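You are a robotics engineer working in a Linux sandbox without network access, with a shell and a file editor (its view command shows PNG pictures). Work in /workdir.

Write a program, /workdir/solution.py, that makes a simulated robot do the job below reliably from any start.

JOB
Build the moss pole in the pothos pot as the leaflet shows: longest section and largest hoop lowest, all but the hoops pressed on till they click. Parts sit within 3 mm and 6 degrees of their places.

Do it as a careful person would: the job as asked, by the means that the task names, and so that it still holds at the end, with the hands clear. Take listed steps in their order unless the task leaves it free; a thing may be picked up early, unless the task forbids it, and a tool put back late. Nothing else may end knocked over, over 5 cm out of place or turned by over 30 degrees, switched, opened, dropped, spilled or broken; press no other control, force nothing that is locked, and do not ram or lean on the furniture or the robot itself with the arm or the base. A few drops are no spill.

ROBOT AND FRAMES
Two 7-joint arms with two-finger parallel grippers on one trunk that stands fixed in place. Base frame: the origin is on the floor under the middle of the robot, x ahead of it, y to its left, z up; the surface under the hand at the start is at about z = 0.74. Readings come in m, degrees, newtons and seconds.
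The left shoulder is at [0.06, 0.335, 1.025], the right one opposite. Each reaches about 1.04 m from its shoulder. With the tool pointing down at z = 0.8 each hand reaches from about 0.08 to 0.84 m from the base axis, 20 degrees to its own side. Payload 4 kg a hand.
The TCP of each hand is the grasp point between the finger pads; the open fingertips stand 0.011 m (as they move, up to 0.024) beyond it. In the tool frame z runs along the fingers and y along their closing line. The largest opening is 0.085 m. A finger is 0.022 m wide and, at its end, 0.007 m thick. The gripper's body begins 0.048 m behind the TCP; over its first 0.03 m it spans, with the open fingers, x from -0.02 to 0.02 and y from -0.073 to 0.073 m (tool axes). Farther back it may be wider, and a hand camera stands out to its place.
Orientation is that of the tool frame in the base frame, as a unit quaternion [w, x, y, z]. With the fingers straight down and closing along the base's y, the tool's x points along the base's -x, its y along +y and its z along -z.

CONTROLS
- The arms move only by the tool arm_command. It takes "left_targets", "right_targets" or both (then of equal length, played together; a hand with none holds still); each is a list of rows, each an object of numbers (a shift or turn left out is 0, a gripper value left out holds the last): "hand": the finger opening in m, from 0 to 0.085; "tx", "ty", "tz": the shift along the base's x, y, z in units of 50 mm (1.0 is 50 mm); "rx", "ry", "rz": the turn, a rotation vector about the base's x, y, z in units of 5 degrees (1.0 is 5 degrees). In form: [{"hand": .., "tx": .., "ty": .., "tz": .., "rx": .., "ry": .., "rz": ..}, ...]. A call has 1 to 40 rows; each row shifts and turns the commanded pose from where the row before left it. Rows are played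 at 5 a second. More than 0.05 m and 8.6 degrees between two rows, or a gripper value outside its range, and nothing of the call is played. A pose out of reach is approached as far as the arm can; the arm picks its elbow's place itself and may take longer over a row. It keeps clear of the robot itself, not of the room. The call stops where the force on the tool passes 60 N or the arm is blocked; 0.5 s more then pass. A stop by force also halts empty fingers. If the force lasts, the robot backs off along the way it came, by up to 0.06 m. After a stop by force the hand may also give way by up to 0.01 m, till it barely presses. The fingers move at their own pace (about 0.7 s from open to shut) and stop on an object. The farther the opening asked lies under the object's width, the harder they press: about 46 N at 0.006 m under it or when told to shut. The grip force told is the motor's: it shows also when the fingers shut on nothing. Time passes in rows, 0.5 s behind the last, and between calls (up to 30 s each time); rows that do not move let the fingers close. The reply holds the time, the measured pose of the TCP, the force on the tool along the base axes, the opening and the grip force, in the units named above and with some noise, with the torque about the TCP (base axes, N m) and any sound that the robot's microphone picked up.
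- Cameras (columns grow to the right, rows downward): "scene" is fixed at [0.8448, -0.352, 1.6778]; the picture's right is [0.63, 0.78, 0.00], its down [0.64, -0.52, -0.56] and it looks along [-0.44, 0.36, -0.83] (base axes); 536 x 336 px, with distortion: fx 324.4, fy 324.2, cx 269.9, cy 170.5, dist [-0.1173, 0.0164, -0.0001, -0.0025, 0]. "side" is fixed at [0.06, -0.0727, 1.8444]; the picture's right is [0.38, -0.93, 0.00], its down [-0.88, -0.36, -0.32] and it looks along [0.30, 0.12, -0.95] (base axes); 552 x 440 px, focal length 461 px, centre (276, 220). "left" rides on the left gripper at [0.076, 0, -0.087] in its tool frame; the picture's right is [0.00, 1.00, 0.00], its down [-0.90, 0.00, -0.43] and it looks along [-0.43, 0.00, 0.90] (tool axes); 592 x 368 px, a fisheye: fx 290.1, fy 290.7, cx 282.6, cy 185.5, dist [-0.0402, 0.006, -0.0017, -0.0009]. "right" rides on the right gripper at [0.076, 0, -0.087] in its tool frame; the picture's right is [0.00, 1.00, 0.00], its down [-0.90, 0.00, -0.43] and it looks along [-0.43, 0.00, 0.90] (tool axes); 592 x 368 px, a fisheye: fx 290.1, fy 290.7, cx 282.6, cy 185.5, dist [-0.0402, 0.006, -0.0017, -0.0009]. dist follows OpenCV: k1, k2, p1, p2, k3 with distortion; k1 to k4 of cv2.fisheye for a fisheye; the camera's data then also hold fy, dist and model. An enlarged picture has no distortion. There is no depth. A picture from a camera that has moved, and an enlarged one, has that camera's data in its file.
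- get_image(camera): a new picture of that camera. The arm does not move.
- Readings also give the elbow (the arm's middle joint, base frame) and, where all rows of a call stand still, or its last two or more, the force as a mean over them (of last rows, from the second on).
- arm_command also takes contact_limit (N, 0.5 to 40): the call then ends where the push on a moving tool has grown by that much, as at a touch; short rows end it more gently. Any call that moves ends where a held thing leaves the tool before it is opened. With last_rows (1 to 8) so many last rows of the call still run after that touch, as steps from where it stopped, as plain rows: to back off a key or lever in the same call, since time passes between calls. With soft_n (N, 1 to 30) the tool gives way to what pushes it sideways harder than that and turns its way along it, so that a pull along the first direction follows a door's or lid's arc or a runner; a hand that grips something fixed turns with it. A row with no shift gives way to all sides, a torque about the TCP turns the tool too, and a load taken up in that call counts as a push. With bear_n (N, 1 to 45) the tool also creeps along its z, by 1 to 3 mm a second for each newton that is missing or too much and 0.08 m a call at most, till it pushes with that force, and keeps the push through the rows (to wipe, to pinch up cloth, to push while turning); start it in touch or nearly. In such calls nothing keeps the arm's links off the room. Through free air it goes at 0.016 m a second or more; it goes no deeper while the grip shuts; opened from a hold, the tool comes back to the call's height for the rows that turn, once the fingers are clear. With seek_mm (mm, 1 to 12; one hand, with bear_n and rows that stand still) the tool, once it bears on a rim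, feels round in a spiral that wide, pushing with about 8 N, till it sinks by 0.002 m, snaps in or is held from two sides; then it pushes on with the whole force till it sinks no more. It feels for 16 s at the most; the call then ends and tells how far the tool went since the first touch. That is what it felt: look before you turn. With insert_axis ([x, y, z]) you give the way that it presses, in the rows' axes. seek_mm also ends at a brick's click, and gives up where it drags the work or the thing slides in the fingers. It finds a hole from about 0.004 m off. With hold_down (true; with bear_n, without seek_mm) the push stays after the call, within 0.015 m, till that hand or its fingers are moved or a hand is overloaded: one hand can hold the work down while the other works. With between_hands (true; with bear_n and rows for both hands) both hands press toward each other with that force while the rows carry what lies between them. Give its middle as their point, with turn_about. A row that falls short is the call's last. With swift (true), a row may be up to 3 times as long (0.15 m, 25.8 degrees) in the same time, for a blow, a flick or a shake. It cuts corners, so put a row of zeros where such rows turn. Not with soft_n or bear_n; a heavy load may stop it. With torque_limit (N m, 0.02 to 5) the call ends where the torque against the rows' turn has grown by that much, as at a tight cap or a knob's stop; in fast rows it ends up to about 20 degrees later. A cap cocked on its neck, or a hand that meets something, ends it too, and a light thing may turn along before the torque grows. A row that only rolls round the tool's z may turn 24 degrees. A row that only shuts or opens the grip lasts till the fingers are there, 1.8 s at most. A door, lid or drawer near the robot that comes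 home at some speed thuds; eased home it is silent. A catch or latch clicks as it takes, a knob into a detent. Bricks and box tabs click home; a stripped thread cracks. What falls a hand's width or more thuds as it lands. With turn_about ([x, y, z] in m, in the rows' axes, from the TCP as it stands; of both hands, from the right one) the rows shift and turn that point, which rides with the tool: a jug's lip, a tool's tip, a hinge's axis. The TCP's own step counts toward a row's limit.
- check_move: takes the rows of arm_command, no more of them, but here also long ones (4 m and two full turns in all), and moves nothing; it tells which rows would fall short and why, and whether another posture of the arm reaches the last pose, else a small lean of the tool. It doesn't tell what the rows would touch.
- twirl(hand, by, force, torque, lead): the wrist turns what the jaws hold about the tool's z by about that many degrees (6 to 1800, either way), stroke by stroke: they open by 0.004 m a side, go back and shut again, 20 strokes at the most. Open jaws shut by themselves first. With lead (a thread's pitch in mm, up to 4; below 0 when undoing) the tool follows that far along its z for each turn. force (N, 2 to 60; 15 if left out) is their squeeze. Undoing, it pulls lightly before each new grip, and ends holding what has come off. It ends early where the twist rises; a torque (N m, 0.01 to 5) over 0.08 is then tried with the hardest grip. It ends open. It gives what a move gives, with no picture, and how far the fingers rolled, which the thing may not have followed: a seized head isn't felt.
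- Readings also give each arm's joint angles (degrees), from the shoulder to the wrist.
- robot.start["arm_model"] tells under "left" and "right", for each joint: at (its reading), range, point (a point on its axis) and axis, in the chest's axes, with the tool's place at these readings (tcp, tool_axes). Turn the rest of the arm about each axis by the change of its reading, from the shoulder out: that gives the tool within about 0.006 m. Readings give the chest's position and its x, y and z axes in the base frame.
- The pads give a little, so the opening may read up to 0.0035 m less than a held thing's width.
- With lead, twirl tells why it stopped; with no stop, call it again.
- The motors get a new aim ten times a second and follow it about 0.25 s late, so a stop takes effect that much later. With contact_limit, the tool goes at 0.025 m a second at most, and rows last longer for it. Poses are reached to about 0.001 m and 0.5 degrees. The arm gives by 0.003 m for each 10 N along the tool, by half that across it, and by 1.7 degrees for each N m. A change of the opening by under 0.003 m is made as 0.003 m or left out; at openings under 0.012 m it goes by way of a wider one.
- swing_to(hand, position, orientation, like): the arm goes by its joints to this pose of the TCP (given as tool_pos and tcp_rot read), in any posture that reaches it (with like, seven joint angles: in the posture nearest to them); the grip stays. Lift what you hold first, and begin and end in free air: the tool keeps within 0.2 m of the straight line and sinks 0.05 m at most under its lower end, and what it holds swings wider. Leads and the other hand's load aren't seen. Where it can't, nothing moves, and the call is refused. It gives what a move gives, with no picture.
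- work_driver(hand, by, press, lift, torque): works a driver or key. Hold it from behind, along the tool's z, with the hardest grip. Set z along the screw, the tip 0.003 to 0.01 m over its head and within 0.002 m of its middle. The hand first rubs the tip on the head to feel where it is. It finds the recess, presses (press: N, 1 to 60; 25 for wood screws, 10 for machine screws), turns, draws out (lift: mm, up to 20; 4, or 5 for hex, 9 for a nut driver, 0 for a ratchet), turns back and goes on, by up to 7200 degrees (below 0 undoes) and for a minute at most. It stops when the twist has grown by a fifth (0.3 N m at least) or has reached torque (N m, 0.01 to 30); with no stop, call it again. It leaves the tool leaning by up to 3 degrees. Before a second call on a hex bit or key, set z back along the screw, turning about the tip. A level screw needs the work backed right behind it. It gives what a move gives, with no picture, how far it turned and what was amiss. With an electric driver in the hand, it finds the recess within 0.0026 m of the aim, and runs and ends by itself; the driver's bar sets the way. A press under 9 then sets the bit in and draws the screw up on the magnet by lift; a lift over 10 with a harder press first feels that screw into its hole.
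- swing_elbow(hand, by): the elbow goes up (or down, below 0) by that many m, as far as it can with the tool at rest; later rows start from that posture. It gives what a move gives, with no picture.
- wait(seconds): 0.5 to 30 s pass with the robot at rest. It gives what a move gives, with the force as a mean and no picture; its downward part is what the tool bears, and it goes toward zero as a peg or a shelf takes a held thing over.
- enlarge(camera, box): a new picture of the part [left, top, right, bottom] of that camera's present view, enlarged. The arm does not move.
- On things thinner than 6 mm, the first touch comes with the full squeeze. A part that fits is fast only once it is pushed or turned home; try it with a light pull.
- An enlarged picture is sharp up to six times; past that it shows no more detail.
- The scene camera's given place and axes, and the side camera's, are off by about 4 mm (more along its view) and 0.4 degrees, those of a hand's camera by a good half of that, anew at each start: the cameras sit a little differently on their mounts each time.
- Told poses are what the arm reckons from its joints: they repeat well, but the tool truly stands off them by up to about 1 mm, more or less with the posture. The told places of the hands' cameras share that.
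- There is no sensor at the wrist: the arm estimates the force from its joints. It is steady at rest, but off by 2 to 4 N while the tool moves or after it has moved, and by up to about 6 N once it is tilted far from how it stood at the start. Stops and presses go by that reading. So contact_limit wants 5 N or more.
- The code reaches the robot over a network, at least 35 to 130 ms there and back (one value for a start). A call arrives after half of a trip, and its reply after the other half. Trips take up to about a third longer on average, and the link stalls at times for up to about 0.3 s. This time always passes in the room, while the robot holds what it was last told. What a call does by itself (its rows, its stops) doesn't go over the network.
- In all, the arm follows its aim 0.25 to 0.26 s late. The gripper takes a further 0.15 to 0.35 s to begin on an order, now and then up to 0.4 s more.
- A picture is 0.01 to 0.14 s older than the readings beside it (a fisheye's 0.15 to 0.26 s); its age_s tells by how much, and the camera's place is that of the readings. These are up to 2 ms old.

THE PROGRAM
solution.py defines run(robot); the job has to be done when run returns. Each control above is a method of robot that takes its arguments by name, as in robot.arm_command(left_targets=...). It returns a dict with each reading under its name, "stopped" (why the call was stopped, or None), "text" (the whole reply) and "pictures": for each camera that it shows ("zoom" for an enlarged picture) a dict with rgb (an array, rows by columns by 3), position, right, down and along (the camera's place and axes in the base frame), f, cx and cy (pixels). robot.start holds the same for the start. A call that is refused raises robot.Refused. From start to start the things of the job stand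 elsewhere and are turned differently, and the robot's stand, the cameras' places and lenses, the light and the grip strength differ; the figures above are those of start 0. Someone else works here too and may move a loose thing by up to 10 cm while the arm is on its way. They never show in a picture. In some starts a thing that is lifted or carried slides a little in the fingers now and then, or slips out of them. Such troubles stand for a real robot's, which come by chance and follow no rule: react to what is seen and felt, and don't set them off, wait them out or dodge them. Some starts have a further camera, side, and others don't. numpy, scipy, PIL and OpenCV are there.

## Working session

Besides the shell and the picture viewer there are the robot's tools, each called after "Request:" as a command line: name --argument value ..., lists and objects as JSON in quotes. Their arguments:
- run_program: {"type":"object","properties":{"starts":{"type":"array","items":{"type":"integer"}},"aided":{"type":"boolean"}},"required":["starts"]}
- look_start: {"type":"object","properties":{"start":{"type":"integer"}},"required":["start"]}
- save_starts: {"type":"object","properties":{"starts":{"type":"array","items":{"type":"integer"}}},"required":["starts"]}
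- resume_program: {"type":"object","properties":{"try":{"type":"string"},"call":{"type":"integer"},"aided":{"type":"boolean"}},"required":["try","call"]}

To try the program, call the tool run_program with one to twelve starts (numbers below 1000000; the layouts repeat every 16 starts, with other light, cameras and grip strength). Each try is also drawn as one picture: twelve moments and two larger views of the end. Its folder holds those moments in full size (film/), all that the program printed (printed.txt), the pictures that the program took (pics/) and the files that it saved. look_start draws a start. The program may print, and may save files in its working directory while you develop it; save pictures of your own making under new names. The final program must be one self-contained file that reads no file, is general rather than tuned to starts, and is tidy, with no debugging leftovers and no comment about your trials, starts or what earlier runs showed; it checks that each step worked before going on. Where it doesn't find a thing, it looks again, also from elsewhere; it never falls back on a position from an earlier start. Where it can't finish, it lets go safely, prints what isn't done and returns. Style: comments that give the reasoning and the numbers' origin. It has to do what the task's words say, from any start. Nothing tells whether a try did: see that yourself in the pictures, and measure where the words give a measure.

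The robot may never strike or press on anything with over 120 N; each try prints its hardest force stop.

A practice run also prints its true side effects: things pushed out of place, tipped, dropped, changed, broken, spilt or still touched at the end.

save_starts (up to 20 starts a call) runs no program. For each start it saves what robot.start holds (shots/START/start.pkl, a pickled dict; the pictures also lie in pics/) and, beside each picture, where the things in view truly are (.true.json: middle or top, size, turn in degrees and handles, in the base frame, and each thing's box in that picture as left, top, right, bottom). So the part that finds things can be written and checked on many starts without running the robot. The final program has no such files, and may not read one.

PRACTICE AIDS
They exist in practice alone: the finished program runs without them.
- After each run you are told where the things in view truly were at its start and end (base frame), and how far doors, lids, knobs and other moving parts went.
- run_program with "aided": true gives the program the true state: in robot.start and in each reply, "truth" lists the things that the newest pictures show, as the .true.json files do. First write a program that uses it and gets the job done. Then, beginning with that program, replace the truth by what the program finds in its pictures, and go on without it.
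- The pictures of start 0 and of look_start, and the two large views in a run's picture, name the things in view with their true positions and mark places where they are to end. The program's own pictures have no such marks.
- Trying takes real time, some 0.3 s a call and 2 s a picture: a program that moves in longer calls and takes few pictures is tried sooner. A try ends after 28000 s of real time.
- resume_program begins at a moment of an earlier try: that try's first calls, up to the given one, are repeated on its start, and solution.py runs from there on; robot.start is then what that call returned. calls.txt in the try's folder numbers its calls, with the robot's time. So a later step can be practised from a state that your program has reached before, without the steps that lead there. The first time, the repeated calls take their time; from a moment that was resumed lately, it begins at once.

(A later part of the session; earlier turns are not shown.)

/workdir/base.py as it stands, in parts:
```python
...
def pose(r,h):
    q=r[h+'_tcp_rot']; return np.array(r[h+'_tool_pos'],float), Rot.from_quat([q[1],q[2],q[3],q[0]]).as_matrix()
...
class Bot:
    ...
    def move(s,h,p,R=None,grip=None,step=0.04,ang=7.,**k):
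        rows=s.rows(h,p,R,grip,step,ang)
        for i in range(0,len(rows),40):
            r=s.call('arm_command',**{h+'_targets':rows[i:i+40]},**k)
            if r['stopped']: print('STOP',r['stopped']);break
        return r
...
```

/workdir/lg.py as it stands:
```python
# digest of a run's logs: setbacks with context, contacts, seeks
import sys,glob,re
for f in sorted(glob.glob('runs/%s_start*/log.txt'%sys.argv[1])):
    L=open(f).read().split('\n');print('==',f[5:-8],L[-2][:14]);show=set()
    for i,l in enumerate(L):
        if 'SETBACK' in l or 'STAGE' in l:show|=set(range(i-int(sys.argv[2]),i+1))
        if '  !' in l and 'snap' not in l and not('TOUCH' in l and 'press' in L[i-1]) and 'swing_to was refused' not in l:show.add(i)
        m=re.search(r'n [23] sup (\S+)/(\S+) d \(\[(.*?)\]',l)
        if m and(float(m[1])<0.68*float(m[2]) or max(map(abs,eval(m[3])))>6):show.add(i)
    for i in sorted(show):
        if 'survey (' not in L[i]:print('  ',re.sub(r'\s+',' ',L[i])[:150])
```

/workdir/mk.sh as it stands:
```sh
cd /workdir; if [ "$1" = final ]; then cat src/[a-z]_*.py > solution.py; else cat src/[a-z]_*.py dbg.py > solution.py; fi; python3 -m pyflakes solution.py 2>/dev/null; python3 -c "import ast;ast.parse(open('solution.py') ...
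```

Request:
run_program --starts '[17,19,21,22,24,25,26,27]'

```text
start 17: the program ran to its end; ended at 1512 s after 1007 calls; force stops 0; side effects: none; picture: runs/024_start17/film.png
truly, at the start (base frame, m): potted pothos middle [0.487, 0.079, 0.815], turned 94.0 degrees; large hoop middle [0.598, -0.15, 0.756], turned 110.0 degrees; medium hoop middle [0.56, -0.316, 0.756], turned -152.0 degrees; small hoop middle [0.39, -0.148, 0.756], turned -126.0 degrees; black stake middle [0.372, 0.238, 0.772], turned -89.0 degrees; long coir section middle [0.594, 0.545, 0.771], turned -42.0 degrees; medium coir section middle [0.514, 0.467, 0.772], turned 54.0 degrees; short coir section middle [0.43, 0.441, 0.772], turned 49.0 degrees; white drip cup middle [0.429, -0.254, 0.775], turned -109.0 degrees; yellow lid middle [0.342, -0.359, 0.755], turned 52.0 degrees; right pole parts board middle [0.497, -0.225, 0.744], turned -86.0 degrees; left pole parts board middle [0.485, 0.39, 0.768], turned -85.0 degrees
truly, at the end (base frame, m): potted pothos middle [0.487, 0.079, 0.815], turned 94.0 degrees; large hoop middle [0.508, 0.089, 0.923], turned -20.0 degrees; medium hoop middle [0.509, 0.089, 0.999], turned -105.0 degrees; small hoop middle [0.508, 0.089, 1.058], turned 90.0 degrees; black stake middle [0.509, 0.089, 0.817], turned 102.0 degrees; long coir section middle [0.509, 0.089, 0.891], turned 102.0 degrees; medium coir section middle [0.509, 0.089, 0.977], turned -108.0 degrees; short coir section middle [0.509, 0.089, 1.044], turned 51.0 degrees; white drip cup middle [0.509, 0.089, 1.092], turned 18.0 degrees; yellow lid middle [0.509, 0.089, 1.116], turned -111.0 degrees; right pole parts board middle [0.497, -0.225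, 0.744], turned -86.0 degrees; left pole parts board middle [0.485, 0.39, 0.768], turned -85.0 degrees
truly, parts that move: brown carton right wall turns from 90 (shut) to 0 (open) degrees: 2 at the start, 2 to 2 on the way, 2 at the end; brown carton right top flap turns from 90 (shut) to 0 (open) degrees: -0 at the start, -0 to -0 on the way, -0 at the end; brown carton right bottom flap turns from 90 (shut) to 0 (open) degrees: -0 at the start, -0 to -0 on the way, -0 at the end; brown carton back top flap turns from 90 (shut) to 0 (open) degrees: 0 at the start, 0 to 0 on the way, 0 at the end; brown carton back bottom flap turns from 90 (shut) to 0 (open) degrees: 0 at the start, 0 to 0 on the way, 0 at the end
cup: the right arm was stopped (right hand): the held thing left the tool; the commanded pose is now the measured one
The moss pole is built.

start 19: the program ran to its end; ended at 1252 s after 884 calls; force stops 0; side effects: none; picture: runs/024_start19/film.png
truly, at the start (base frame, m): potted pothos middle [0.424, -0.039, 0.815], turned -180.0 degrees; large hoop middle [0.49, -0.24, 0.756], turned 66.0 degrees; medium hoop middle [0.528, -0.414, 0.756], turned 172.0 degrees; small hoop middle [0.303, -0.27, 0.755], turned -77.0 degrees; black stake middle [0.324, 0.21, 0.772], turned 28.0 degrees; long coir section middle [0.454, 0.39, 0.772], turned 116.0 degrees; medium coir section middle [0.517, 0.317, 0.771], turned -36.0 degrees; short coir section middle [0.325, 0.3, 0.771], turned -108.0 degrees; white drip cup middle [0.382, -0.368, 0.775], turned 4.0 degrees; yellow lid middle [0.35, -0.468, 0.756], turned 103.0 degrees; left pole parts board middle [0.433, 0.24, 0.768], turned -91.0 degrees; right pole parts board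 middle [0.468, -0.322, 0.744], turned -88.0 degrees; pole leaflet middle [0.772, 0.011, 0.873], turned -96.0 degrees
truly, at the end (base frame, m): potted pothos middle [0.424, -0.039, 0.815], turned -180.0 degrees; large hoop middle [0.416, -0.017, 0.923], turned -15.0 degrees; medium hoop middle [0.415, -0.016, 0.999], turned -30.0 degrees; small hoop middle [0.415, -0.018, 1.058], turned -30.0 degrees; black stake middle [0.415, -0.017, 0.817], turned 135.0 degrees; long coir section middle [0.415, -0.017, 0.891], turned -164.0 degrees; medium coir section middle [0.415, -0.017, 0.977], turned 84.0 degrees; short coir section middle [0.415, -0.017, 1.044], turned 115.0 degrees; white drip cup middle [0.415, -0.017, 1.092], turned -55.0 degrees; yellow lid middle [0.415, -0.017, 1.116], turned 28.0 degrees; right pole parts board middle [0.468, -0.322, 0.744], turned -88.0 degrees; green tape gun middle [0.447, 0.648, 0.769], turned 4.0 degrees
truly, parts that move: brown carton right wall turns from 90 (shut) to 0 (open) degrees: 2 at the start, 2 to 2 on the way, 2 at the end; brown carton right top flap turns from 90 (shut) to 0 (open) degrees: -0 at the start, -0 to -0 on the way, -0 at the end; brown carton right bottom flap turns from 90 (shut) to 0 (open) degrees: -0 at the start, -0 to -0 on the way, -0 at the end
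The moss pole is built.

start 21: the program ran to its end; ended at 1339 s after 955 calls; force stops 0; side effects: none; picture: runs/024_start21/film.png
truly, at the start (base frame, m): potted pothos middle [0.52, 0.048, 0.815], turned -97.0 degrees; large hoop middle [0.623, -0.169, 0.756], turned -74.0 degrees; medium hoop middle [0.645, -0.351, 0.756], turned -89.0 degrees; small hoop middle [0.415, -0.195, 0.756], turned 30.0 degrees; black stake middle [0.416, 0.341, 0.767], turned -41.0 degrees; long coir section middle [0.671, 0.628, 0.762], turned -108.0 degrees; medium coir section middle [0.685, 0.382, 0.772], turned -76.0 degrees; short coir section middle [0.625, 0.309, 0.772], turned -168.0 degrees; white drip cup middle [0.489, -0.3, 0.775], turned -89.0 degrees; yellow lid middle [0.455, -0.395, 0.756], turned -75.0 degrees; left pole parts board middle [0.555, 0.335, 0.768], turned -90.0 degrees; right pole parts board middle [0.574, -0.274, 0.744], turned -89.0 degrees
truly, at the end (base frame, m): potted pothos middle [0.52, 0.048, 0.815], turned -97.0 degrees; large hoop middle [0.498, 0.042, 0.923], turned -165.0 degrees; medium hoop middle [0.498, 0.042, 0.999], turned 25.0 degrees; small hoop middle [0.497, 0.042, 1.058], turned -175.0 degrees; black stake middle [0.498, 0.042, 0.817], turned -162.0 degrees; long coir section middle [0.498, 0.042, 0.891], turned -159.0 degrees; medium coir section middle [0.498, 0.042, 0.977], turned -94.0 degrees; short coir section middle [0.498, 0.042, 1.044], turned 109.0 degrees; white drip cup middle [0.498, 0.042, 1.092], turned 75.0 degrees; yellow lid middle [0.498, 0.042, 1.116], turned -156.0 degrees; right pole parts board middle [0.574, -0.274, 0.744], turned -89.0 degrees
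truly, parts that move: brown carton right bottom flap turns from 90 (shut) to 0 (open) degrees: -0 at the start, -0 to -0 on the way, -0 at the end; brown carton right wall turns from 90 (shut) to 0 (open) degrees: 2 at the start, 2 to 2 on the way, 2 at the end; brown carton back bottom flap turns from 90 (shut) to 0 (open) degrees: 0 at the start, 0 to 0 on the way, 0 at the end; brown carton right top flap turns from 90 (shut) to 0 (open) degrees: -0 at the start, -0 to -0 on the way, -0 at the end; brown carton back top flap turns from 90 (shut) to 0 (open) degrees: 0 at the start, 0 to 0 on the way, 0 at the end; brown carton back wall turns from 90 (shut) to 0 (open) degrees: 178 at the start, 178 to 178 on the way, 178 at the end
cup: the cup is no longer where it was
The moss pole is built.

start 22: the program ran to its end; ended at 1611 s after 1088 calls; force stops 0; side effects: none; picture: runs/024_start22/film.png
truly, at the start (base frame, m): potted pothos middle [0.525, 0.127, 0.815], turned -90.0 degrees; large hoop middle [0.568, -0.076, 0.756], turned 84.0 degrees; medium hoop middle [0.636, -0.239, 0.756], turned -35.0 degrees; small hoop middle [0.351, 0.058, 0.747], turned 169.0 degrees; black stake middle [0.439, 0.389, 0.772], turned -118.0 degrees; long coir section middle [0.621, 0.489, 0.771], turned -37.0 degrees; medium coir section middle [0.616, 0.583, 0.771], turned 83.0 degrees; short coir section middle [0.456, 0.31, 0.771], turned -121.0 degrees; white drip cup middle [0.372, -0.186, 0.775], turned 35.0 degrees; yellow lid middle [0.452, -0.31, 0.756], turned -97.0 degrees; left pole parts board middle [0.496, 0.451, 0.768], turned -95.0 degrees; right pole parts board middle [0.505, -0.175, 0.744], turned -90.0 degrees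; pole leaflet middle [0.799, 0.157, 0.873], turned -87.0 degrees
truly, at the end (base frame, m): potted pothos middle [0.525, 0.127, 0.815], turned -90.0 degrees; large hoop middle [0.503, 0.118, 0.923], turned 9.0 degrees; medium hoop middle [0.503, 0.119, 0.999], turned 4.0 degrees; small hoop middle [0.503, 0.118, 1.058], turned -142.0 degrees; black stake middle [0.504, 0.118, 0.817], turned -126.0 degrees; long coir section middle [0.504, 0.118, 0.891], turned 146.0 degrees; medium coir section middle [0.504, 0.118, 0.977], turned -160.0 degrees; short coir section middle [0.504, 0.118, 1.044], turned -141.0 degrees; white drip cup middle [0.504, 0.118, 1.092], turned 146.0 degrees; yellow lid middle [0.504, 0.118, 1.116], turned -124.0 degrees; left pole parts board middle [0.496, 0.451, 0.768], turned -95.0 degrees; right pole parts board middle [0.505, -0.175, 0.744], turned -90.0 degrees
truly, parts that move: brown carton right top flap turns from 90 (shut) to 0 (open) degrees: -0 at the start, -0 to -0 on the way, -0 at the end; brown carton right wall turns from 90 (shut) to 0 (open) degrees: 2 at the start, 2 to 2 on the way, 2 at the end; brown carton right bottom flap turns from 90 (shut) to 0 (open) degrees: -0 at the start, -0 to -0 on the way, -0 at the end; brown carton back top flap turns from 90 (shut) to 0 (open) degrees: 0 at the start, 0 to 0 on the way, 0 at the end
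long section: the left hand met something
cup: the cup is no longer where it was
lid: the right arm was stopped (right hand): the held thing left the tool; the commanded pose is now the measured one
The moss pole is built.

start 24: the program ran to its end; ended at 1278 s after 868 calls; force stops 0; side effects: none; picture: runs/024_start24/film.png
truly, at the start (base frame, m): potted pothos middle [0.509, -0.075, 0.815], turned 8.0 degrees; large hoop middle [0.541, -0.315, 0.756], turned -87.0 degrees; medium hoop middle [0.589, -0.463, 0.756], turned -55.0 degrees; small hoop middle [0.395, -0.303, 0.756], turned -87.0 degrees; black stake middle [0.306, 0.327, 0.772], turned -174.0 degrees; long coir section middle [0.396, 0.343, 0.772], turned 47.0 degrees; medium coir section middle [0.455, 0.377, 0.772], turned 101.0 degrees; short coir section middle [0.59, 0.098, 0.772], turned -171.0 degrees; white drip cup middle [0.357, -0.404, 0.775], turned -177.0 degrees; yellow lid middle [0.329, -0.504, 0.756], turned -113.0 degrees; left pole parts board middle [0.451, 0.239, 0.768], turned -88.0 degrees; pole leaflet middle [0.759, -0.059, 0.873], turned -90.0 degrees; right pole parts board middle [0.474, -0.379, 0.744], turned -87.0 degrees
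truly, at the end (base frame, m): potted pothos middle [0.509, -0.075, 0.815], turned 8.0 degrees; large hoop middle [0.52, -0.095, 0.923], turned 149.0 degrees; medium hoop middle [0.52, -0.095, 0.999], turned -16.0 degrees; small hoop middle [0.521, -0.095, 1.058], turned -35.0 degrees; black stake middle [0.52, -0.095, 0.817], turned 40.0 degrees; long coir section middle [0.52, -0.095, 0.891], turned 153.0 degrees; medium coir section middle [0.52, -0.095, 0.977], turned -168.0 degrees; short coir section middle [0.52, -0.095, 1.044], turned -159.0 degrees; white drip cup middle [0.52, -0.095, 1.092], turned -11.0 degrees; yellow lid middle [0.52, -0.095, 1.116], turned 124.0 degrees; green tape gun middle [0.446, 0.598, 0.769], turned 4.0 degrees; right pole parts board middle [0.474, -0.379, 0.744], turned -87.0 degrees
truly, parts that move: brown carton right bottom flap turns from 90 (shut) to 0 (open) degrees: -0 at the start, -0 to -0 on the way, -0 at the end; brown carton right wall turns from 90 (shut) to 0 (open) degrees: 2 at the start, 2 to 2 on the way, 2 at the end; brown carton right top flap turns from 90 (shut) to 0 (open) degrees: -0 at the start, -0 to -0 on the way, -0 at the end; brown carton back bottom flap turns from 90 (shut) to 0 (open) degrees: 0 at the start, 0 to 0 on the way, 0 at the end; brown carton back wall turns from 90 (shut) to 0 (open) degrees: 178 at the start, 178 to 178 on the way, 178 at the end
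The moss pole is built.

start 25: the program ran to its end; ended at 1558 s after 1070 calls; force stops 0; side effects: none; picture: runs/024_start25/film.png
truly, at the start (base frame, m): potted pothos middle [0.541, 0.136, 0.815], turned -101.0 degrees; large hoop middle [0.619, -0.096, 0.756], turned 117.0 degrees; medium hoop middle [0.568, -0.243, 0.756], turned -92.0 degrees; small hoop middle [0.451, -0.062, 0.756], turned -75.0 degrees; black stake middle [0.622, 0.313, 0.772], turned -95.0 degrees; long coir section middle [0.464, 0.51, 0.772], turned 92.0 degrees; medium coir section middle [0.46, 0.571, 0.771], turned -120.0 degrees; short coir section middle [0.34, 0.523, 0.772], turned -117.0 degrees; white drip cup middle [0.414, -0.185, 0.775], turned -92.0 degrees; yellow lid middle [0.38, -0.28, 0.756], turned -151.0 degrees; left pole parts board middle [0.478, 0.44, 0.768], turned -88.0 degrees; right pole parts board middle [0.5, -0.163, 0.744], turned -92.0 degrees; pole leaflet middle [0.817, 0.171, 0.873], turned -89.0 degrees
truly, at the end (base frame, m): potted pothos middle [0.541, 0.136, 0.815], turned -101.0 degrees; large hoop middle [0.518, 0.131, 0.923], turned -166.0 degrees; medium hoop middle [0.518, 0.131, 0.999], turned -90.0 degrees; small hoop middle [0.518, 0.131, 1.058], turned -104.0 degrees; black stake middle [0.518, 0.131, 0.817], turned -162.0 degrees; long coir section middle [0.518, 0.131, 0.891], turned -172.0 degrees; medium coir section middle [0.518, 0.131, 0.977], turned 102.0 degrees; short coir section middle [0.518, 0.131, 1.044], turned 160.0 degrees; white drip cup middle [0.518, 0.131, 1.092], turned -156.0 degrees; yellow lid middle [0.518, 0.131, 1.116], turned 162.0 degrees; left pole parts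 board middle [0.478, 0.44, 0.768], turned -88.0 degrees; right pole parts board middle [0.5, -0.163, 0.744], turned -92.0 degrees
truly, parts that move: brown carton right bottom flap turns from 90 (shut) to 0 (open) degrees: -0 at the start, -0 to -0 on the way, -0 at the end; brown carton right wall turns from 90 (shut) to 0 (open) degrees: 2 at the start, 2 to 2 on the way, 2 at the end; brown carton back bottom flap turns from 90 (shut) to 0 (open) degrees: 0 at the start, 0 to 0 on the way, 0 at the end; brown carton back wall turns from 90 (shut) to 0 (open) degrees: 178 at the start, 178 to 178 on the way, 178 at the end; brown carton right top flap turns from 90 (shut) to 0 (open) degrees: -0 at the start, -0 to -0 on the way, -0 at the end
cup: the cup did not click
cup: the cup did not click
lid: the lid is no longer where it was
The moss pole is built.

start 26: the program ran to its end; ended at 1266 s after 866 calls; force stops 0; side effects: none; picture: runs/024_start26/film.png
truly, at the start (base frame, m): potted pothos middle [0.508, 0.035, 0.815], turned -92.0 degrees; large hoop middle [0.525, -0.215, 0.756], turned -90.0 degrees; medium hoop middle [0.55, -0.374, 0.756], turned -71.0 degrees; small hoop middle [0.294, -0.116, 0.754], turned 23.0 degrees; black stake middle [0.342, 0.278, 0.772], turned -1.0 degrees; long coir section middle [0.468, 0.48, 0.771], turned -5.0 degrees; medium coir section middle [0.553, 0.472, 0.771], turned 175.0 degrees; short coir section middle [0.378, 0.197, 0.771], turned -17.0 degrees; white drip cup middle [0.323, -0.301, 0.775], turned -111.0 degrees; yellow lid middle [0.313, -0.385, 0.756], turned 140.0 degrees; left pole parts board middle [0.468, 0.344, 0.768], turned -94.0 degrees; right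 pole parts board middle [0.455, -0.275, 0.744], turned -90.0 degrees; pole leaflet middle [0.774, -0.098, 0.873], turned -89.0 degrees
truly, at the end (base frame, m): potted pothos middle [0.508, 0.035, 0.815], turned -92.0 degrees; large hoop middle [0.485, 0.026, 0.923], turned -85.0 degrees; medium hoop middle [0.486, 0.027, 0.999], turned 50.0 degrees; small hoop middle [0.486, 0.026, 1.058], turned -170.0 degrees; black stake middle [0.486, 0.027, 0.817], turned 177.0 degrees; long coir section middle [0.486, 0.027, 0.891], turned -139.0 degrees; medium coir section middle [0.486, 0.027, 0.977], turned 131.0 degrees; short coir section middle [0.486, 0.027, 1.044], turned -173.0 degrees; white drip cup middle [0.486, 0.027, 1.092], turned 144.0 degrees; yellow lid middle [0.486, 0.027, 1.116], turned 4.0 degrees; right pole parts board middle [0.455, -0.275, 0.744], turned -90.0 degrees; left pole parts board middle [0.468, 0.344, 0.768], turned -94.0 degrees; green tape gun middle [0.447, 0.698, 0.769], turned 4.0 degrees
truly, parts that move: brown carton right wall turns from 90 (shut) to 0 (open) degrees: 2 at the start, 2 to 2 on the way, 2 at the end; brown carton right bottom flap turns from 90 (shut) to 0 (open) degrees: -0 at the start, -0 to -0 on the way, -0 at the end; brown carton right top flap turns from 90 (shut) to 0 (open) degrees: -0 at the start, -0 to -0 on the way, -0 at the end; brown carton back wall turns from 90 (shut) to 0 (open) degrees: 178 at the start, 178 to 178 on the way, 178 at the end; brown carton back top flap turns from 90 (shut) to 0 (open) degrees: 0 at the start, 0 to 0 on the way, 0 at the end
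The moss pole is built.

start 27: the program ran to its end; ended at 1454 s after 953 calls; force stops 0; side effects: none; picture: runs/024_start27/film.png
truly, at the start (base frame, m): potted pothos middle [0.535, -0.07, 0.815], turned -90.0 degrees; large hoop middle [0.572, -0.255, 0.756], turned 95.0 degrees; medium hoop middle [0.627, -0.464, 0.756], turned 169.0 degrees; small hoop middle [0.356, -0.219, 0.754], turned -54.0 degrees; black stake middle [0.45, 0.052, 0.757], turned -16.0 degrees; long coir section middle [0.595, 0.382, 0.771], turned -49.0 degrees; medium coir section middle [0.509, 0.281, 0.772], turned -174.0 degrees; short coir section middle [0.658, -0.059, 0.763], turned -88.0 degrees; white drip cup middle [0.441, -0.387, 0.775], turned 115.0 degrees; yellow lid middle [0.5, -0.507, 0.756], turned 163.0 degrees; right pole parts board middle [0.505, -0.375, 0.744], turned -90.0 degrees; left pole parts board middle [0.512, 0.235, 0.768], turned -88.0 degrees
truly, at the end (base frame, m): potted pothos middle [0.535, -0.07, 0.815], turned -90.0 degrees; large hoop middle [0.512, -0.079, 0.923], turned 61.0 degrees; medium hoop middle [0.513, -0.079, 0.999], turned 166.0 degrees; small hoop middle [0.513, -0.079, 1.058], turned -120.0 degrees; black stake middle [0.513, -0.079, 0.817], turned 86.0 degrees; long coir section middle [0.513, -0.079, 0.891], turned -145.0 degrees; medium coir section middle [0.513, -0.079, 0.977], turned 141.0 degrees; short coir section middle [0.513, -0.079, 1.044], turned -127.0 degrees; white drip cup middle [0.513, -0.079, 1.092], turned -50.0 degrees; yellow lid middle [0.513, -0.079, 1.116], turned 58.0 degrees; right pole parts board middle [0.505, -0.375, 0.744], turned -90.0 degrees;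 green tape gun middle [0.497, 0.598, 0.769], turned 4.0 degrees
truly, parts that move: brown carton right bottom flap turns from 90 (shut) to 0 (open) degrees: -0 at the start, -0 to -0 on the way, -0 at the end; brown carton right wall turns from 90 (shut) to 0 (open) degrees: 2 at the start, 2 to 2 on the way, 2 at the end; brown carton right top flap turns from 90 (shut) to 0 (open) degrees: -0 at the start, -0 to -0 on the way, -0 at the end; brown carton back bottom flap turns from 90 (shut) to 0 (open) degrees: 0 at the start, 0 to 0 on the way, 0 at the end; brown carton back wall turns from 90 (shut) to 0 (open) degrees: 178 at the start, 178 to 178 on the way, 178 at the end
cup: the cup is no longer where it was
The moss pole is built.
```

```bash
cd /workdir; python3 lg.py 024 3 | cut -c1-200; grep -n "press cup" -A14 runs/024_start25/log.txt | cut -c1-170 | head -70
```

```text
== 024_start17 1507.9 #1005 <
    151.4 #100 > inspect stake
    170.6 #111 find F1 n 3 sup 0.73/0.60 d ([-0.6, -1.4, 1.0], 0.3) 0.87
    170.6 #111 < inspect [337.7, 237.1, 771.4] tilt 89.8
    170.6 #111 < choose_pick STAGE left m0.1 w18 slack14 th90^ tilt0 exit0
    209.5 #126 ! arm_command row 22 (left hand): TOUCH None [('left', [1.0, -1.3, 0.7], 0.0175)]
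    435.0 #282 ! arm_command row 9 (left hand): TOUCH None [('left', [3.3, 0.0, -0.7], 0.0439)]
    706.1 #458 ! arm_command row 10 (left hand): TOUCH None [('left', [1.5, -0.7, -0.1], 0.0175)]
   1149.7 #753 > set_on cup
   1150.9 #755 find F55 n 1 sup 0.75/0.56 d ([-0.9, -0.6, 0.6], 0.0) 
   1155.4 #757 ! swing_to ght hand): the held thing left the tool thud [('right', [-1.2, 2.1, -0.7], 0.0276)]
   1155.4 #757 SETBACK the right arm was stopped (right hand): the held thing left the tool; the commanded pose is now the measured one
== 024_start19 1243.0 #881 < 
   1136.9 #797 ! arm_command row 3 (right hand): the held thing left the tool None [('right', [-0.5, -2.4, 0.2], 0.0391)]
== 024_start21 1329.6 #952 < 
    981.0 #692 < inspect [490.7, -300.1, 749.9] tilt 0.3
    981.0 #692 < choose_pick right m0.4 w48 slack14 th30v tilt30 exit0
    994.5 #700 last F52 sup 0.02 [-0.1, 0.1, 0.2]
    994.5 #700 SETBACK the cup is no longer where it was
== 024_start22 1601.4 #1085 <
    314.2 #206 find F8 n 3 sup 0.66/0.55 d ([-12.9, -17.3, 0.5], 0.2) 1.00
    367.9 #237 < measure_seat [503.4, 117.2, 836.1] tilt 0.0
    370.9 #240 find F12 n 1 sup 0.39/0.44 d ([6.3, -0.1, 6.2], 1.8) 
    373.2 #241 ! arm_command row 1 (left hand): TOUCH None [('left', [1.1, 2.0, 1.1], 0.0175)]
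    374.2 #242 SETBACK the left hand met something
    887.6 #600 ! arm_command row 10 (left hand): TOUCH None [('left', [1.6, 1.1, 4.9], 0.0175)]
   1064.5 #717 < inspect [373.0, -185.3, 747.7] tilt 0.1
   1064.5 #717 < choose_pick right m0.3 w48 slack14 th40v tilt40 exit0
   1076.0 #725 last F54 sup 0.05 [-0.1, -0.0, 0.1]
   1076.0 #725 SETBACK the cup is no longer where it was
   1356.1 #917 > set_on lid
   1357.2 #919 find F64 n 1 sup 0.48/0.56 d ([0.4, 1.5, 0.5], 1.9) 
   1364.4 #921 ! swing_to ght hand): the held thing left the tool thud [('right', [0.0, 1.3, -1.1], 0.035)]
   1364.4 #921 SETBACK the right arm was stopped (right hand): the held thing left the tool; the commanded pose is now the measured one
== 024_start24 1267.3 #865 < 
    633.3 #411 ! arm_command row 10 (left hand): TOUCH None [('left', [-6.1, -0.4, 1.3], 0.0176)]
== 024_start25 1553.2 #1068 <
    160.5 #105 > inspect stake
    179.2 #119 find F1 n 3 sup 0.72/0.60 d ([-1.5, -2.3, 0.8], 0.2) 1.00
    179.2 #119 < inspect [587.5, 316.9, 771.3] tilt 89.7
    179.2 #119 < choose_pick STAGE left m0.1 w18 slack14 th90^ tilt0 exit0
    215.0 #136 ! arm_command row 22 (left hand): TOUCH None [('left', [0.9, -0.3, 1.3], 0.0179)]
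    691.8 #448 ! arm_command row 10 (left hand): TOUCH None [('left', [0.6, 0.2, 0.1], 0.0176)]
   1202.3 #800 > press cup
   1219.8 #806 ! arm_command row 5 (left hand): TOUCH None [('left', [-0.6, -2.3, -0.5], 0.0381)]
   1228.5 #815 ! arm_command row 1 (left hand): the held thing left the tool None [('left', [0.3, -0.3, 2.8], 0.0347)]
   1230.7 #817 SETBACK the cup did not click
   1240.8 #827 > press cup
   1249.0 #832 ! arm_command row 5 (left hand): TOUCH None [('left', [-0.7, 0.3, -0.3], 0.0381)]
   1264.3 #848 ! arm_command row 1 (left hand): the held thing left the tool None [('left', [1.2, 0.1, -0.6], 0.0381)]
   1266.7 #850 SETBACK the cup did not click
   1296.6 #878 ! arm_command row 4 (left hand): the held thing left the tool None [('left', [-1.5, -2.1, -0.6], 0.0356)]
   1317.7 #891 < inspect [380.0, -279.5, 748.4] tilt 0.4
   1317.7 #891 < choose_pick right m0.0 w56 slack14 th28v tilt28 exit0
   1330.4 #898 last F62 sup 0.01 [0.0, -0.0, -0.1]
   1330.4 #898 SETBACK the lid is no longer where it was
== 024_start26 1256.4 #863 < 
== 024_start27 1447.8 #951 < 
   1093.6 #700 < inspect [441.0, -387.2, 748.8] tilt 0.0
   1093.6 #700 < choose_pick right m0.4 w48 slack14 th15v tilt15 exit0
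   1107.7 #706 last F51 sup 0.00 [-0.0, -0.0, 0.0]
   1107.7 #706 SETBACK the cup is no longer where it was
162:1202.3 #800 > press cup
163-1219.8 #806   ! arm_command row 5 (left hand): TOUCH None [('left', [-0.6, -2.3, -0.5], 0.0381)]
164-1228.5 #815   ! arm_command row 1 (left hand): the held thing left the tool None [('left', [0.3, -0.3, 2.8], 0.0347)]
165-1230.7 #817 SETBACK the cup did not click
166-1230.7 #817 > inspect cup
167-1240.8 #827   find F59 n 3 sup 0.87/0.70 d ([1.7, 0.5, 0.2], 0.1) 1.00
168-1240.8 #827 < inspect [519.1, 132.9, 1066.2] tilt 0.1
169:1240.8 #827 > press cup
170-1249.0 #832   ! arm_command row 5 (left hand): TOUCH None [('left', [-0.7, 0.3, -0.3], 0.0381)]
171-1264.3 #848   ! arm_command row 1 (left hand): the held thing left the tool None [('left', [1.2, 0.1, -0.6], 0.0381)]
172-1266.7 #850 SETBACK the cup did not click
173-1266.7 #850 > inspect cup
174-1276.8 #860   find F60 n 3 sup 0.88/0.70 d ([-0.1, -0.1, -0.1], 0.1) 1.00
175-1276.8 #860 < inspect [519.0, 132.8, 1066.2] tilt 0.2
176:1276.8 #860 > press cup
177-1285.0 #865   ! arm_command row 5 (left hand): TOUCH None [('left', [-1.8, -2.4, 0.5], 0.0375)]
178-1295.3 #877   ! arm_command  snap [('left', [-2.3, -0.5, 30.7], 0.0364)]
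179-1296.6 #878   ! arm_command row 4 (left hand): the held thing left the tool None [('left', [-1.5, -2.1, -0.6], 0.0356)]
180-1297.6 #879 < press (None, '[519.0, 132.8, 1066.2] tilt 0.2')
181-1297.6 #879 > inspect lid
182-1317.7 #891   find F61 n 3 sup 0.74/0.70 d ([-0.2, -2.8, 0.7], 2.3) 0.33 0.33 0.85
183-1317.7 #891 < inspect [380.0, -279.5, 748.4] tilt 0.4
184-1317.7 #891 < choose_pick right m0.0 w56 slack14 th28v tilt28 exit0
185-1330.4 #898   last F62 sup 0.01 [0.0, -0.0, -0.1]
186-1330.4 #898 SETBACK the lid is no longer where it was
187-1330.4 #898 > survey 
188-1416.1 #974 < survey ({'lid': [452.3, -240.3, 747.2], 'pot': [518.7, 133.2, 740.3], 'stake': [518.6, 133.2, 782.4], 'long section': [518.4, 133.2, 836.3], 'large hoop
189-1416.1 #974 > inspect lid
190-1448.1 #986   find F63 n 3 sup 0.84/0.70 d ([-0.4, -3.2, 1.4], 5.3) 0.98
```

```bash
cd /workdir; sed -n 798,880p runs/024_start25/calls.txt | cut -c1-110 | tr '\n' ';'; echo; cat base.py; cat exp9.py; grep -h -A3 "> press cup" runs/02[34]*/log.txt runs/019*/log.txt | grep "!" | cut -c1-130
```

```text
798 1202.3 s wait;799 1202.4 s enlarge;800 1207.3 s swing_to;801 1211.6 s swing_to;802 1213.0 s arm_command;803 1215.8 s swing_to;804 1218.1 s arm_command;805 1219.8 s arm_command;806 1220.8 s arm_command;807 1221.5 s arm_command;808 1222.3 s arm_command;809 1223.1 s arm_command;810 1224.0 s arm_command;811 1224.8 s arm_command;812 1225.5 s arm_command;813 1227.0 s arm_command;814 1228.5 s arm_command;815 1229.9 s arm_command;816 1230.7 s arm_command;817 1231.6 s swing_to;818 1234.0 s swing_to;819 1235.1 s wait;820 1235.2 s enlarge;821 1236.8 s swing_to;822 1237.9 s wait;823 1238.0 s enlarge;824 1239.7 s swing_to;825 1240.8 s wait;826 1240.9 s enlarge;827 1242.2 s swing_to;828 1243.0 s arm_command;829 1245.0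 s swing_to;830 1247.2 s arm_command;831 1249.0 s arm_command;832 1249.8 s arm_command;833 1250.7 s arm_command;834 1251.5 s arm_command;835 1252.3 s arm_command;836 1253.1 s arm_command;837 1253.9 s arm_command;838 1255.4 s arm_command;839 1256.8 s arm_command;840 1258.2 s arm_command;841 1259.0 s arm_command;842 1259.8 s arm_command;843 1260.6 s arm_command;844 1261.5 s arm_command;845 1262.2 s arm_command;846 1263.8 s arm_command;847 1264.3 s arm_command;848 1265.7 s arm_command;849 1266.7 s arm_command;850 1267.6 s swing_to;851 1270.0 s swing_to;852 1271.1 s wait;853 1271.2 s enlarge;854 1272.7 s swing_to;855 1273.8 s wait;856 1274.1 s enlarge;857 1275.7 s swing_to;858 1276.8 s wait;859 1276.9 s enlarge;860 1278.0 s swing_to;861 1278.9 s arm_command;862 1280.9 s swing_to;863 1283.2 s arm_command;864 1285.0 s arm_command;865 1285.8 s arm_command;866 1286.6 s arm_command;867 1287.4 s arm_command;868 1288.2 s arm_command;869 1289.2 s arm_command;870 1290.0 s arm_command;871 1290.8 s arm_command;872 1291.6 s arm_command;873 1292.4 s arm_command;874 1293.7 s arm_command;875 1294.5 s arm_command;876 1295.3 s arm_command;877 1296.6 s arm_command;878 1297.6 s arm_command;879 1299.9 s swing_to;880 1302.0 s swing_to;
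import numpy as np, cv2, pickle
from scipy.spatial.transform import Rotation as Rot
def pose(r,h):
    q=r[h+'_tcp_rot']; return np.array(r[h+'_tool_pos'],float), Rot.from_quat([q[1],q[2],q[3],q[0]]).as_matrix()
def frame(z,x):
    z=np.array(z,float);z/=np.linalg.norm(z);x=np.array(x,float);x-=z*(x@z);x/=np.linalg.norm(x)
    return np.column_stack([x,np.cross(z,x),z])
def down(deg): return frame([0,0,-1],[np.cos(np.radians(deg)),np.sin(np.radians(deg)),0])
def project(c,P):
    d=np.atleast_2d(P)-c['position']; x,y,z=d@c['right'],d@c['down'],d@c['along']
    if c.get('model')=='fisheye':
        r=np.hypot(x,y)+1e-12;t=np.arctan2(r,z);k=c['dist'];td=t*(1+k[0]*t**2+k[1]*t**4+k[2]*t**6+k[3]*t**8)
        return np.stack([c['f']*td*x/r+c['cx'],c['fy']*td*y/r+c['cy']],-1)
    return np.stack([c['f']*x/z+c['cx'],c.get('fy',c['f'])*y/z+c['cy']],-1)
CAMP=np.array([0.076,0,-0.087]);CAMR=np.array([[0,1,0],[-0.903,0,-0.43],[-0.43,0,0.903]])
class Bot:
    def __init__(s,robot): s.robot=robot;s.r=robot.start;s.log=[];s.c0=robot.start['pictures']
    def call(s,name,**k):
        r=getattr(s.robot,name)(**k)
        if 'left_tool_pos' in r: s.r=r
        s.log.append((name,k,r)); return r
    def rows(s,h,p,R=None,grip=None,step=0.04,ang=7.):
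        p0,R0=pose(s.r,h); R=R0 if R is None else R
        d=np.array(p)-p0; w=np.degrees(Rot.from_matrix(R@R0.T).as_rotvec())
        n=int(max(np.ceil(np.linalg.norm(d)/step),np.ceil(np.linalg.norm(w)/ang),1))
        row=dict(zip(('tx','ty','tz','rx','ry','rz'),map(float,list(d/n/0.05)+list(w/n/5))))
        if grip is not None: row['hand']=grip
        return [row]*n
    def move(s,h,p,R=None,grip=None,step=0.04,ang=7.,**k):
        rows=s.rows(h,p,R,grip,step,ang)
        for i in range(0,len(rows),40):
            r=s.call('arm_command',**{h+'_targets':rows[i:i+40]},**k)
            if r['stopped']: print('STOP',r['stopped']);break
        return r
    def grip(s,h,w): return s.call('arm_command',**{h+'_targets':[{'hand':w}]})
    def swing(s,h,p,R,**k):
        q=Rot.from_matrix(R).as_quat()
        return s.call('swing_to',hand=h,position=[float(v) for v in p],orientation=[float(q[i]) for i in(3,0,1,2)],**k)
    def cam(s,h):
        p,R=pose(s.r,h);c=dict(s.c0[h]);c['position']=p+R@CAMP
        c['right'],c['down'],c['along']=CAMR@R.T;return c
    def zoom(s,h,P,rad):
        c=s.cam(h);u,v=project(c,P)[0];k=c['f']*rad/np.linalg.norm(P-c['position']);H,W=s.c0[h]['rgb'].shape[:2]
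        b=[int(max(0,u-k*W/H)),int(max(0,v-k)),int(min(W,u+k*W/H)),int(min(H,v+k))]
        return s.call('enlarge',camera=h,box=b)['pictures']['zoom']
    def lookfrom(s,h,P,dirn,dist,xh):
        # camera looks along dirn at P from dist
        C=frame(dirn,xh); Ct=frame(CAMR[2],-CAMR[1]); R=C@Ct.T
        return np.array(P)-C[:,2]*dist-R@CAMP,R
    def save(s): pickle.dump((s.robot.start,s.log),open('log.pkl','wb'))
def run(robot):
    r=robot.start;h='left';p0,R=pose(r,h)
    for i in range(4):
        r=robot.get_image(camera='left');cv2.imwrite('s%d.png'%i,r['pictures']['left']['rgb'][100:,130:440,::-1])
        print(r['t'],pose(r,h)[0],r['left_force'],[(np.round(np.array(t['centre'])*1e3,1).tolist(),t['tilt'],t['yaw']) for t in r['truth'] if 'stake' in t['name']]);robot.wait(seconds=0.5)
1307.3 #854   ! arm_command row 5 (left hand): TOUCH None [('left', [-0.7, -0.3, 1.3], 0.038)]
1312.2 #860   ! arm_command  snap [('left', [0.0, 0.2, 17.4], 0.0388)]
1154.0 #780   ! arm_command  snap [('left', [-0.4, 1.2, 23.3], 0.0389)]
1176.2 #789   ! arm_command row 5 (left hand): TOUCH None [('left', [1.4, -3.4, 3.0], 0.0377)]
1185.5 #800   ! arm_command  snap [('left', [-2.7, -4.3, 26.7], 0.0296)]
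1056.8 #749   ! arm_command row 5 (right hand): TOUCH None [('right', [-1.1, 1.5, 1.2], 0.038)]
1061.5 #755   ! arm_command  snap [('right', [-1.1, 0.5, 18.0], 0.0392)]
1126.4 #765   ! arm_command row 5 (left hand): TOUCH None [('left', [-1.6, 2.1, 0.3], 0.0379)]
1132.5 #773   ! arm_command  snap [('left', [-2.4, 2.4, 19.2], 0.0396)]
1435.2 #917   ! arm_command row 5 (right hand): TOUCH None [('right', [-0.3, 0.1, -0.5], 0.0381)]
1446.3 #930   ! arm_command  snap [('right', [5.5, -3.9, 20.4], 0.0364)]
1101.9 #755   ! arm_command row 5 (left hand): TOUCH None [('left', [0.5, -0.7, -0.1], 0.038)]
1110.2 #765   ! arm_command  snap [('left', [-0.7, 0.1, 22.8], 0.0373)]
1111.4 #766   ! arm_command row 4 (left hand): the held thing left the tool None [('left', [0.4, -2.0, -2.4], 0.0383)]
1370.7 #912   ! arm_command row 5 (left hand): TOUCH None [('left', [1.0, 0.1, 0.3], 0.0379)]
1376.5 #919   ! arm_command  snap [('left', [1.5, 0.8, 16.6], 0.0389)]
1128.6 #787   ! arm_command row 5 (right hand): TOUCH None [('right', [-0.4, -1.8, 1.4], 0.0384)]
1135.9 #796   ! arm_command  snap [('right', [-4.1, -2.2, 24.8], 0.0365)]
1136.9 #797   ! arm_command row 3 (right hand): the held thing left the tool None [('right', [-0.5, -2.4, 0.2], 0.0391)]
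1203.5 #858   ! arm_command row 5 (left hand): TOUCH None [('left', [-1.3, 2.7, 2.4], 0.038)]
1209.6 #866   ! arm_command  snap [('left', [-3.0, 2.5, 19.7], 0.0393)]
1300.3 #883   ! arm_command row 5 (left hand): TOUCH None [('left', [0.1, 0.6, 1.4], 0.0384)]
1305.9 #889   ! arm_command  snap [('left', [-0.1, 4.7, 14.9], 0.0395)]
1144.4 #771   ! arm_command row 5 (right hand): TOUCH None [('right', [0.2, -1.7, 0.3], 0.0381)]
1149.8 #778   ! arm_command  snap [('right', [-0.2, -3.3, 15.8], 0.0392)]
1219.8 #806   ! arm_command row 5 (left hand): TOUCH None [('left', [-0.6, -2.3, -0.5], 0.0381)]
1228.5 #815   ! arm_command row 1 (left hand): the held thing left the tool None [('left', [0.3, -0.3, 2.8], 0.0347)]
1249.0 #832   ! arm_command row 5 (left hand): TOUCH None [('left', [-0.7, 0.3, -0.3], 0.0381)]
1264.3 #848   ! arm_command row 1 (left hand): the held thing left the tool None [('left', [1.2, 0.1, -0.6], 0.0381)]
1285.0 #865   ! arm_command row 5 (left hand): TOUCH None [('left', [-1.8, -2.4, 0.5], 0.0375)]
1295.3 #877   ! arm_command  snap [('left', [-2.3, -0.5, 30.7], 0.0364)]
1296.6 #878   ! arm_command row 4 (left hand): the held thing left the tool None [('left', [-1.5, -2.1, -0.6], 0.0356)]
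1134.8 #768   ! arm_command row 5 (left hand): TOUCH None [('left', [0.3, 2.1, 0.2], 0.038)]
1141.7 #777   ! arm_command  snap [('left', [0.8, 2.0, 20.8], 0.0396)]
1314.0 #858   ! arm_command row 5 (right hand): TOUCH None [('right', [1.1, -0.5, 1.5], 0.0384)]
1319.4 #864   ! arm_command  snap [('right', [1.5, 1.0, 14.6], 0.0344)]
1366.0 #1003   ! arm_command  snap [('left', [0.6, 1.7, 18.7], 0.0387)]
1172.7 #788   ! arm_command row 5 (left hand): TOUCH None [('left', [-0.4, -1.8, 1.7], 0.038)]
1183.0 #800   ! arm_command  snap [('left', [5.6, 0.1, 24.5], 0.0384)]
1219.3 #885   ! arm_command row 5 (right hand): TOUCH None [('right', [-1.2, 2.4, 0.8], 0.0374)]
1227.8 #895   ! arm_command  snap [('right', [-1.8, 3.3, 25.1], 0.0359)]
1229.0 #896   ! arm_command row 4 (right hand): the held thing left the tool None [('right', [-1.1, 3.1, 0.0], 0.0339)]
1279.8 #870   ! arm_command row 5 (right hand): TOUCH None [('right', [-0.4, 1.0, -0.5], 0.0384)]
1286.0 #877   ! arm_command  snap [('right', [-0.2, -0.7, 14.6], 0.0333)]
1168.7 #842   ! arm_command row 5 (left hand): TOUCH None [('left', [0.1, -2.8, -0.2], 0.038)]
1174.6 #850   ! arm_command  snap [('left', [-1.3, -2.1, 18.8], 0.0388)]
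1267.2 #835   ! arm_command row 5 (left hand): TOUCH None [('left', [0.4, 0.8, 1.4], 0.0381)]
1278.0 #847   ! arm_command  snap [('left', [-0.9, 1.3, 32.2], 0.036)]
1279.4 #848   ! arm_command row 4 (left hand): the held thing left the tool None [('left', [-1.0, 0.6, 0.0], 0.0384)]
```

```bash
cd /workdir; cat > exp10.py <<'E'
def run(robot):
    b=Bot(robot);h='left';p0,R=pose(b.r,h);print('lean',np.degrees(np.arccos(-R[2,2])),p0,R.round(2).tolist())
    b.c0={'left':robot.get_image(camera='left')['pictures']['left']}
    def shot(n):
        z=robot.enlarge(camera='left',box=[170,170,400,368])['pictures']['zoom']['rgb'];cv2.imwrite('s%s.png'%n,z[...,::-1])
    shot('a')
    r=b.move(h,p0-[0,0,0.014],step=0.003,contact_limit=6)
    for i in range(16):
        p=pose(b.r,h)[0];print(np.round((p-p0)*1e3,1),r['left_force'],r['left_width'],r['left_gripper_force'],r.get('heard'),(r['stopped'] or '')[:50],[(np.round(np.array(t['centre'])*1e3,1).tolist(),t.get('tilt')) for t in r.get('truth',[]) if 'cup' in t['name']])
        if i in(2,5,7):shot(i)
        if r['stopped'] and i or r.get('heard'):break
        r=b.move(h,p-[0,0,0.002])
    shot('z')
E
cat base.py exp10.py > solution.py
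```

```text
(no output)
```

Request:
resume_program --try "024_start25" --call 804 --aided true

```text
start 25: the program ran to its end; ended at 1230 s after 18 calls; force stops 0; side effects: mp cup is still touched; picture: runs/025_start25/film.png
truly, at the start (base frame, m): potted pothos middle [0.541, 0.136, 0.815], turned -101.0 degrees; large hoop middle [0.619, -0.096, 0.756], turned 117.0 degrees; medium hoop middle [0.568, -0.243, 0.756], turned -92.0 degrees; small hoop middle [0.451, -0.062, 0.756], turned -75.0 degrees; black stake middle [0.622, 0.313, 0.772], turned -95.0 degrees; long coir section middle [0.464, 0.51, 0.772], turned 92.0 degrees; medium coir section middle [0.46, 0.571, 0.771], turned -120.0 degrees; short coir section middle [0.34, 0.523, 0.772], turned -117.0 degrees; white drip cup middle [0.414, -0.185, 0.775], turned -92.0 degrees; yellow lid middle [0.38, -0.28, 0.756], turned -151.0 degrees; left pole parts board middle [0.478, 0.44, 0.768], turned -88.0 degrees; right pole parts board middle [0.5, -0.163, 0.744], turned -92.0 degrees; pole leaflet middle [0.817, 0.171, 0.873], turned -89.0 degrees
truly, at the end (base frame, m): potted pothos middle [0.541, 0.136, 0.815], turned -101.0 degrees; large hoop middle [0.518, 0.131, 0.923], turned -166.0 degrees; medium hoop middle [0.519, 0.131, 0.999], turned -90.0 degrees; small hoop middle [0.518, 0.132, 1.058], turned -107.0 degrees; black stake middle [0.518, 0.131, 0.817], turned -162.0 degrees; long coir section middle [0.518, 0.132, 0.891], turned -172.0 degrees; medium coir section middle [0.518, 0.132, 0.977], turned 102.0 degrees; short coir section middle [0.519, 0.132, 1.044], turned 158.0 degrees; white drip cup middle [0.519, 0.132, 1.092], turned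 -152.0 degrees; yellow lid middle [0.38, -0.28, 0.756], turned -151.0 degrees; pole leaflet middle [0.817, 0.171, 0.873], turned -89.0 degrees; right pole parts board middle [0.5, -0.163, 0.744], turned -92.0 degrees
truly, parts that move: brown carton right bottom flap turns from 90 (shut) to 0 (open) degrees: -0 at the start, -0 to -0 on the way, -0 at the end; brown carton right wall turns from 90 (shut) to 0 (open) degrees: 2 at the start, 2 to 2 on the way, 2 at the end; brown carton back bottom flap turns from 90 (shut) to 0 (open) degrees: 0 at the start, 0 to 0 on the way, 0 at the end; brown carton back wall turns from 90 (shut) to 0 (open) degrees: 178 at the start, 178 to 178 on the way, 178 at the end
lean 9.678356992576406 [0.5224 0.1298 1.1509] [[0.85, -0.5, 0.15], [-0.49, -0.87, -0.08], [0.17, -0.0, -0.99]]
STOP stopped in row 5 (left hand): the force on the tool changed by as much as was asked; the commanded pose now lies on the row's line, as far along as the tool got
[ 0.2 -0.4 -8.4] [-0.1, -0.7, 0.4] 0.0381 0.0 None stopped in row 5 (left hand): the force on the too [([518.0, 132.0, 1093.0], 0)]
[ 0.1 -0.4 -8.5] [-0.3, -0.6, 2.9] 0.0381 0.1 None  [([518.0, 131.0, 1093.0], 0)]
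[ 0.  -0.6 -8.8] [-0.6, 0.2, 5.4] 0.0381 0.1 None  [([518.0, 131.0, 1093.0], 0)]
[ 0.5 -0.2 -8.9] [-1.1, 0.4, 8.8] 0.0384 0.6 None  [([519.0, 132.0, 1093.0], 0)]
[-0.5 -0.2 -9.1] [-0.5, -0.4, 11.1] 0.0384 1.4 None  [([518.0, 132.0, 1093.0], 0)]
[-0.5 -0.5 -9.2] [-0.7, -1.0, 12.9] 0.0389 1.9 None  [([518.0, 132.0, 1093.0], 0)]
[ 0.1 -0.9 -9.4] [-1.0, -0.9, 15.4] 0.0392 2.3 None  [([519.0, 131.0, 1093.0], 0)]
[-0.2 -0.4 -9.5] [-1.0, -1.5, 17.9] 0.0395 3.4 None  [([519.0, 132.0, 1093.0], 0)]
[ -1.1  -2.5 -10.6] [-2.9, -2.8, 20.0] 0.0353 2.6 None  [([519.0, 132.0, 1092.0], 2)]
[ -0.9  -2.9 -10.9] [-3.1, -3.1, 22.4] 0.0353 3.6 None  [([519.0, 132.0, 1092.0], 2)]
[ -1.   -3.6 -10.9] [-3.3, -2.9, 25.2] 0.0356 4.7 None  [([519.0, 131.0, 1092.0], 3)]
[ -2.2  -4.  -11.4] [-2.7, -4.2, 26.2] 0.0364 6.8 snap  [([518.0, 132.0, 1092.0], 1)]
```

```bash
cd /workdir; sh mk.sh; ls runs/025_start25; python3 - <<'E'
import cv2,numpy as np
ims=[cv2.resize(cv2.imread('/workdir/runs/025_start25/s%s.png'%n),(460,396)) for n in ('a','2','7','z')]
cv2.imwrite('/workdir/v/a.png',np.vstack([np.hstack(ims[:2]),np.hstack(ims[2:])]))
E
```

```text
calls.txt
film
film.png
pics
printed.txt
s2.png
s5.png
s7.png
sa.png
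solution.py
sz.png
```

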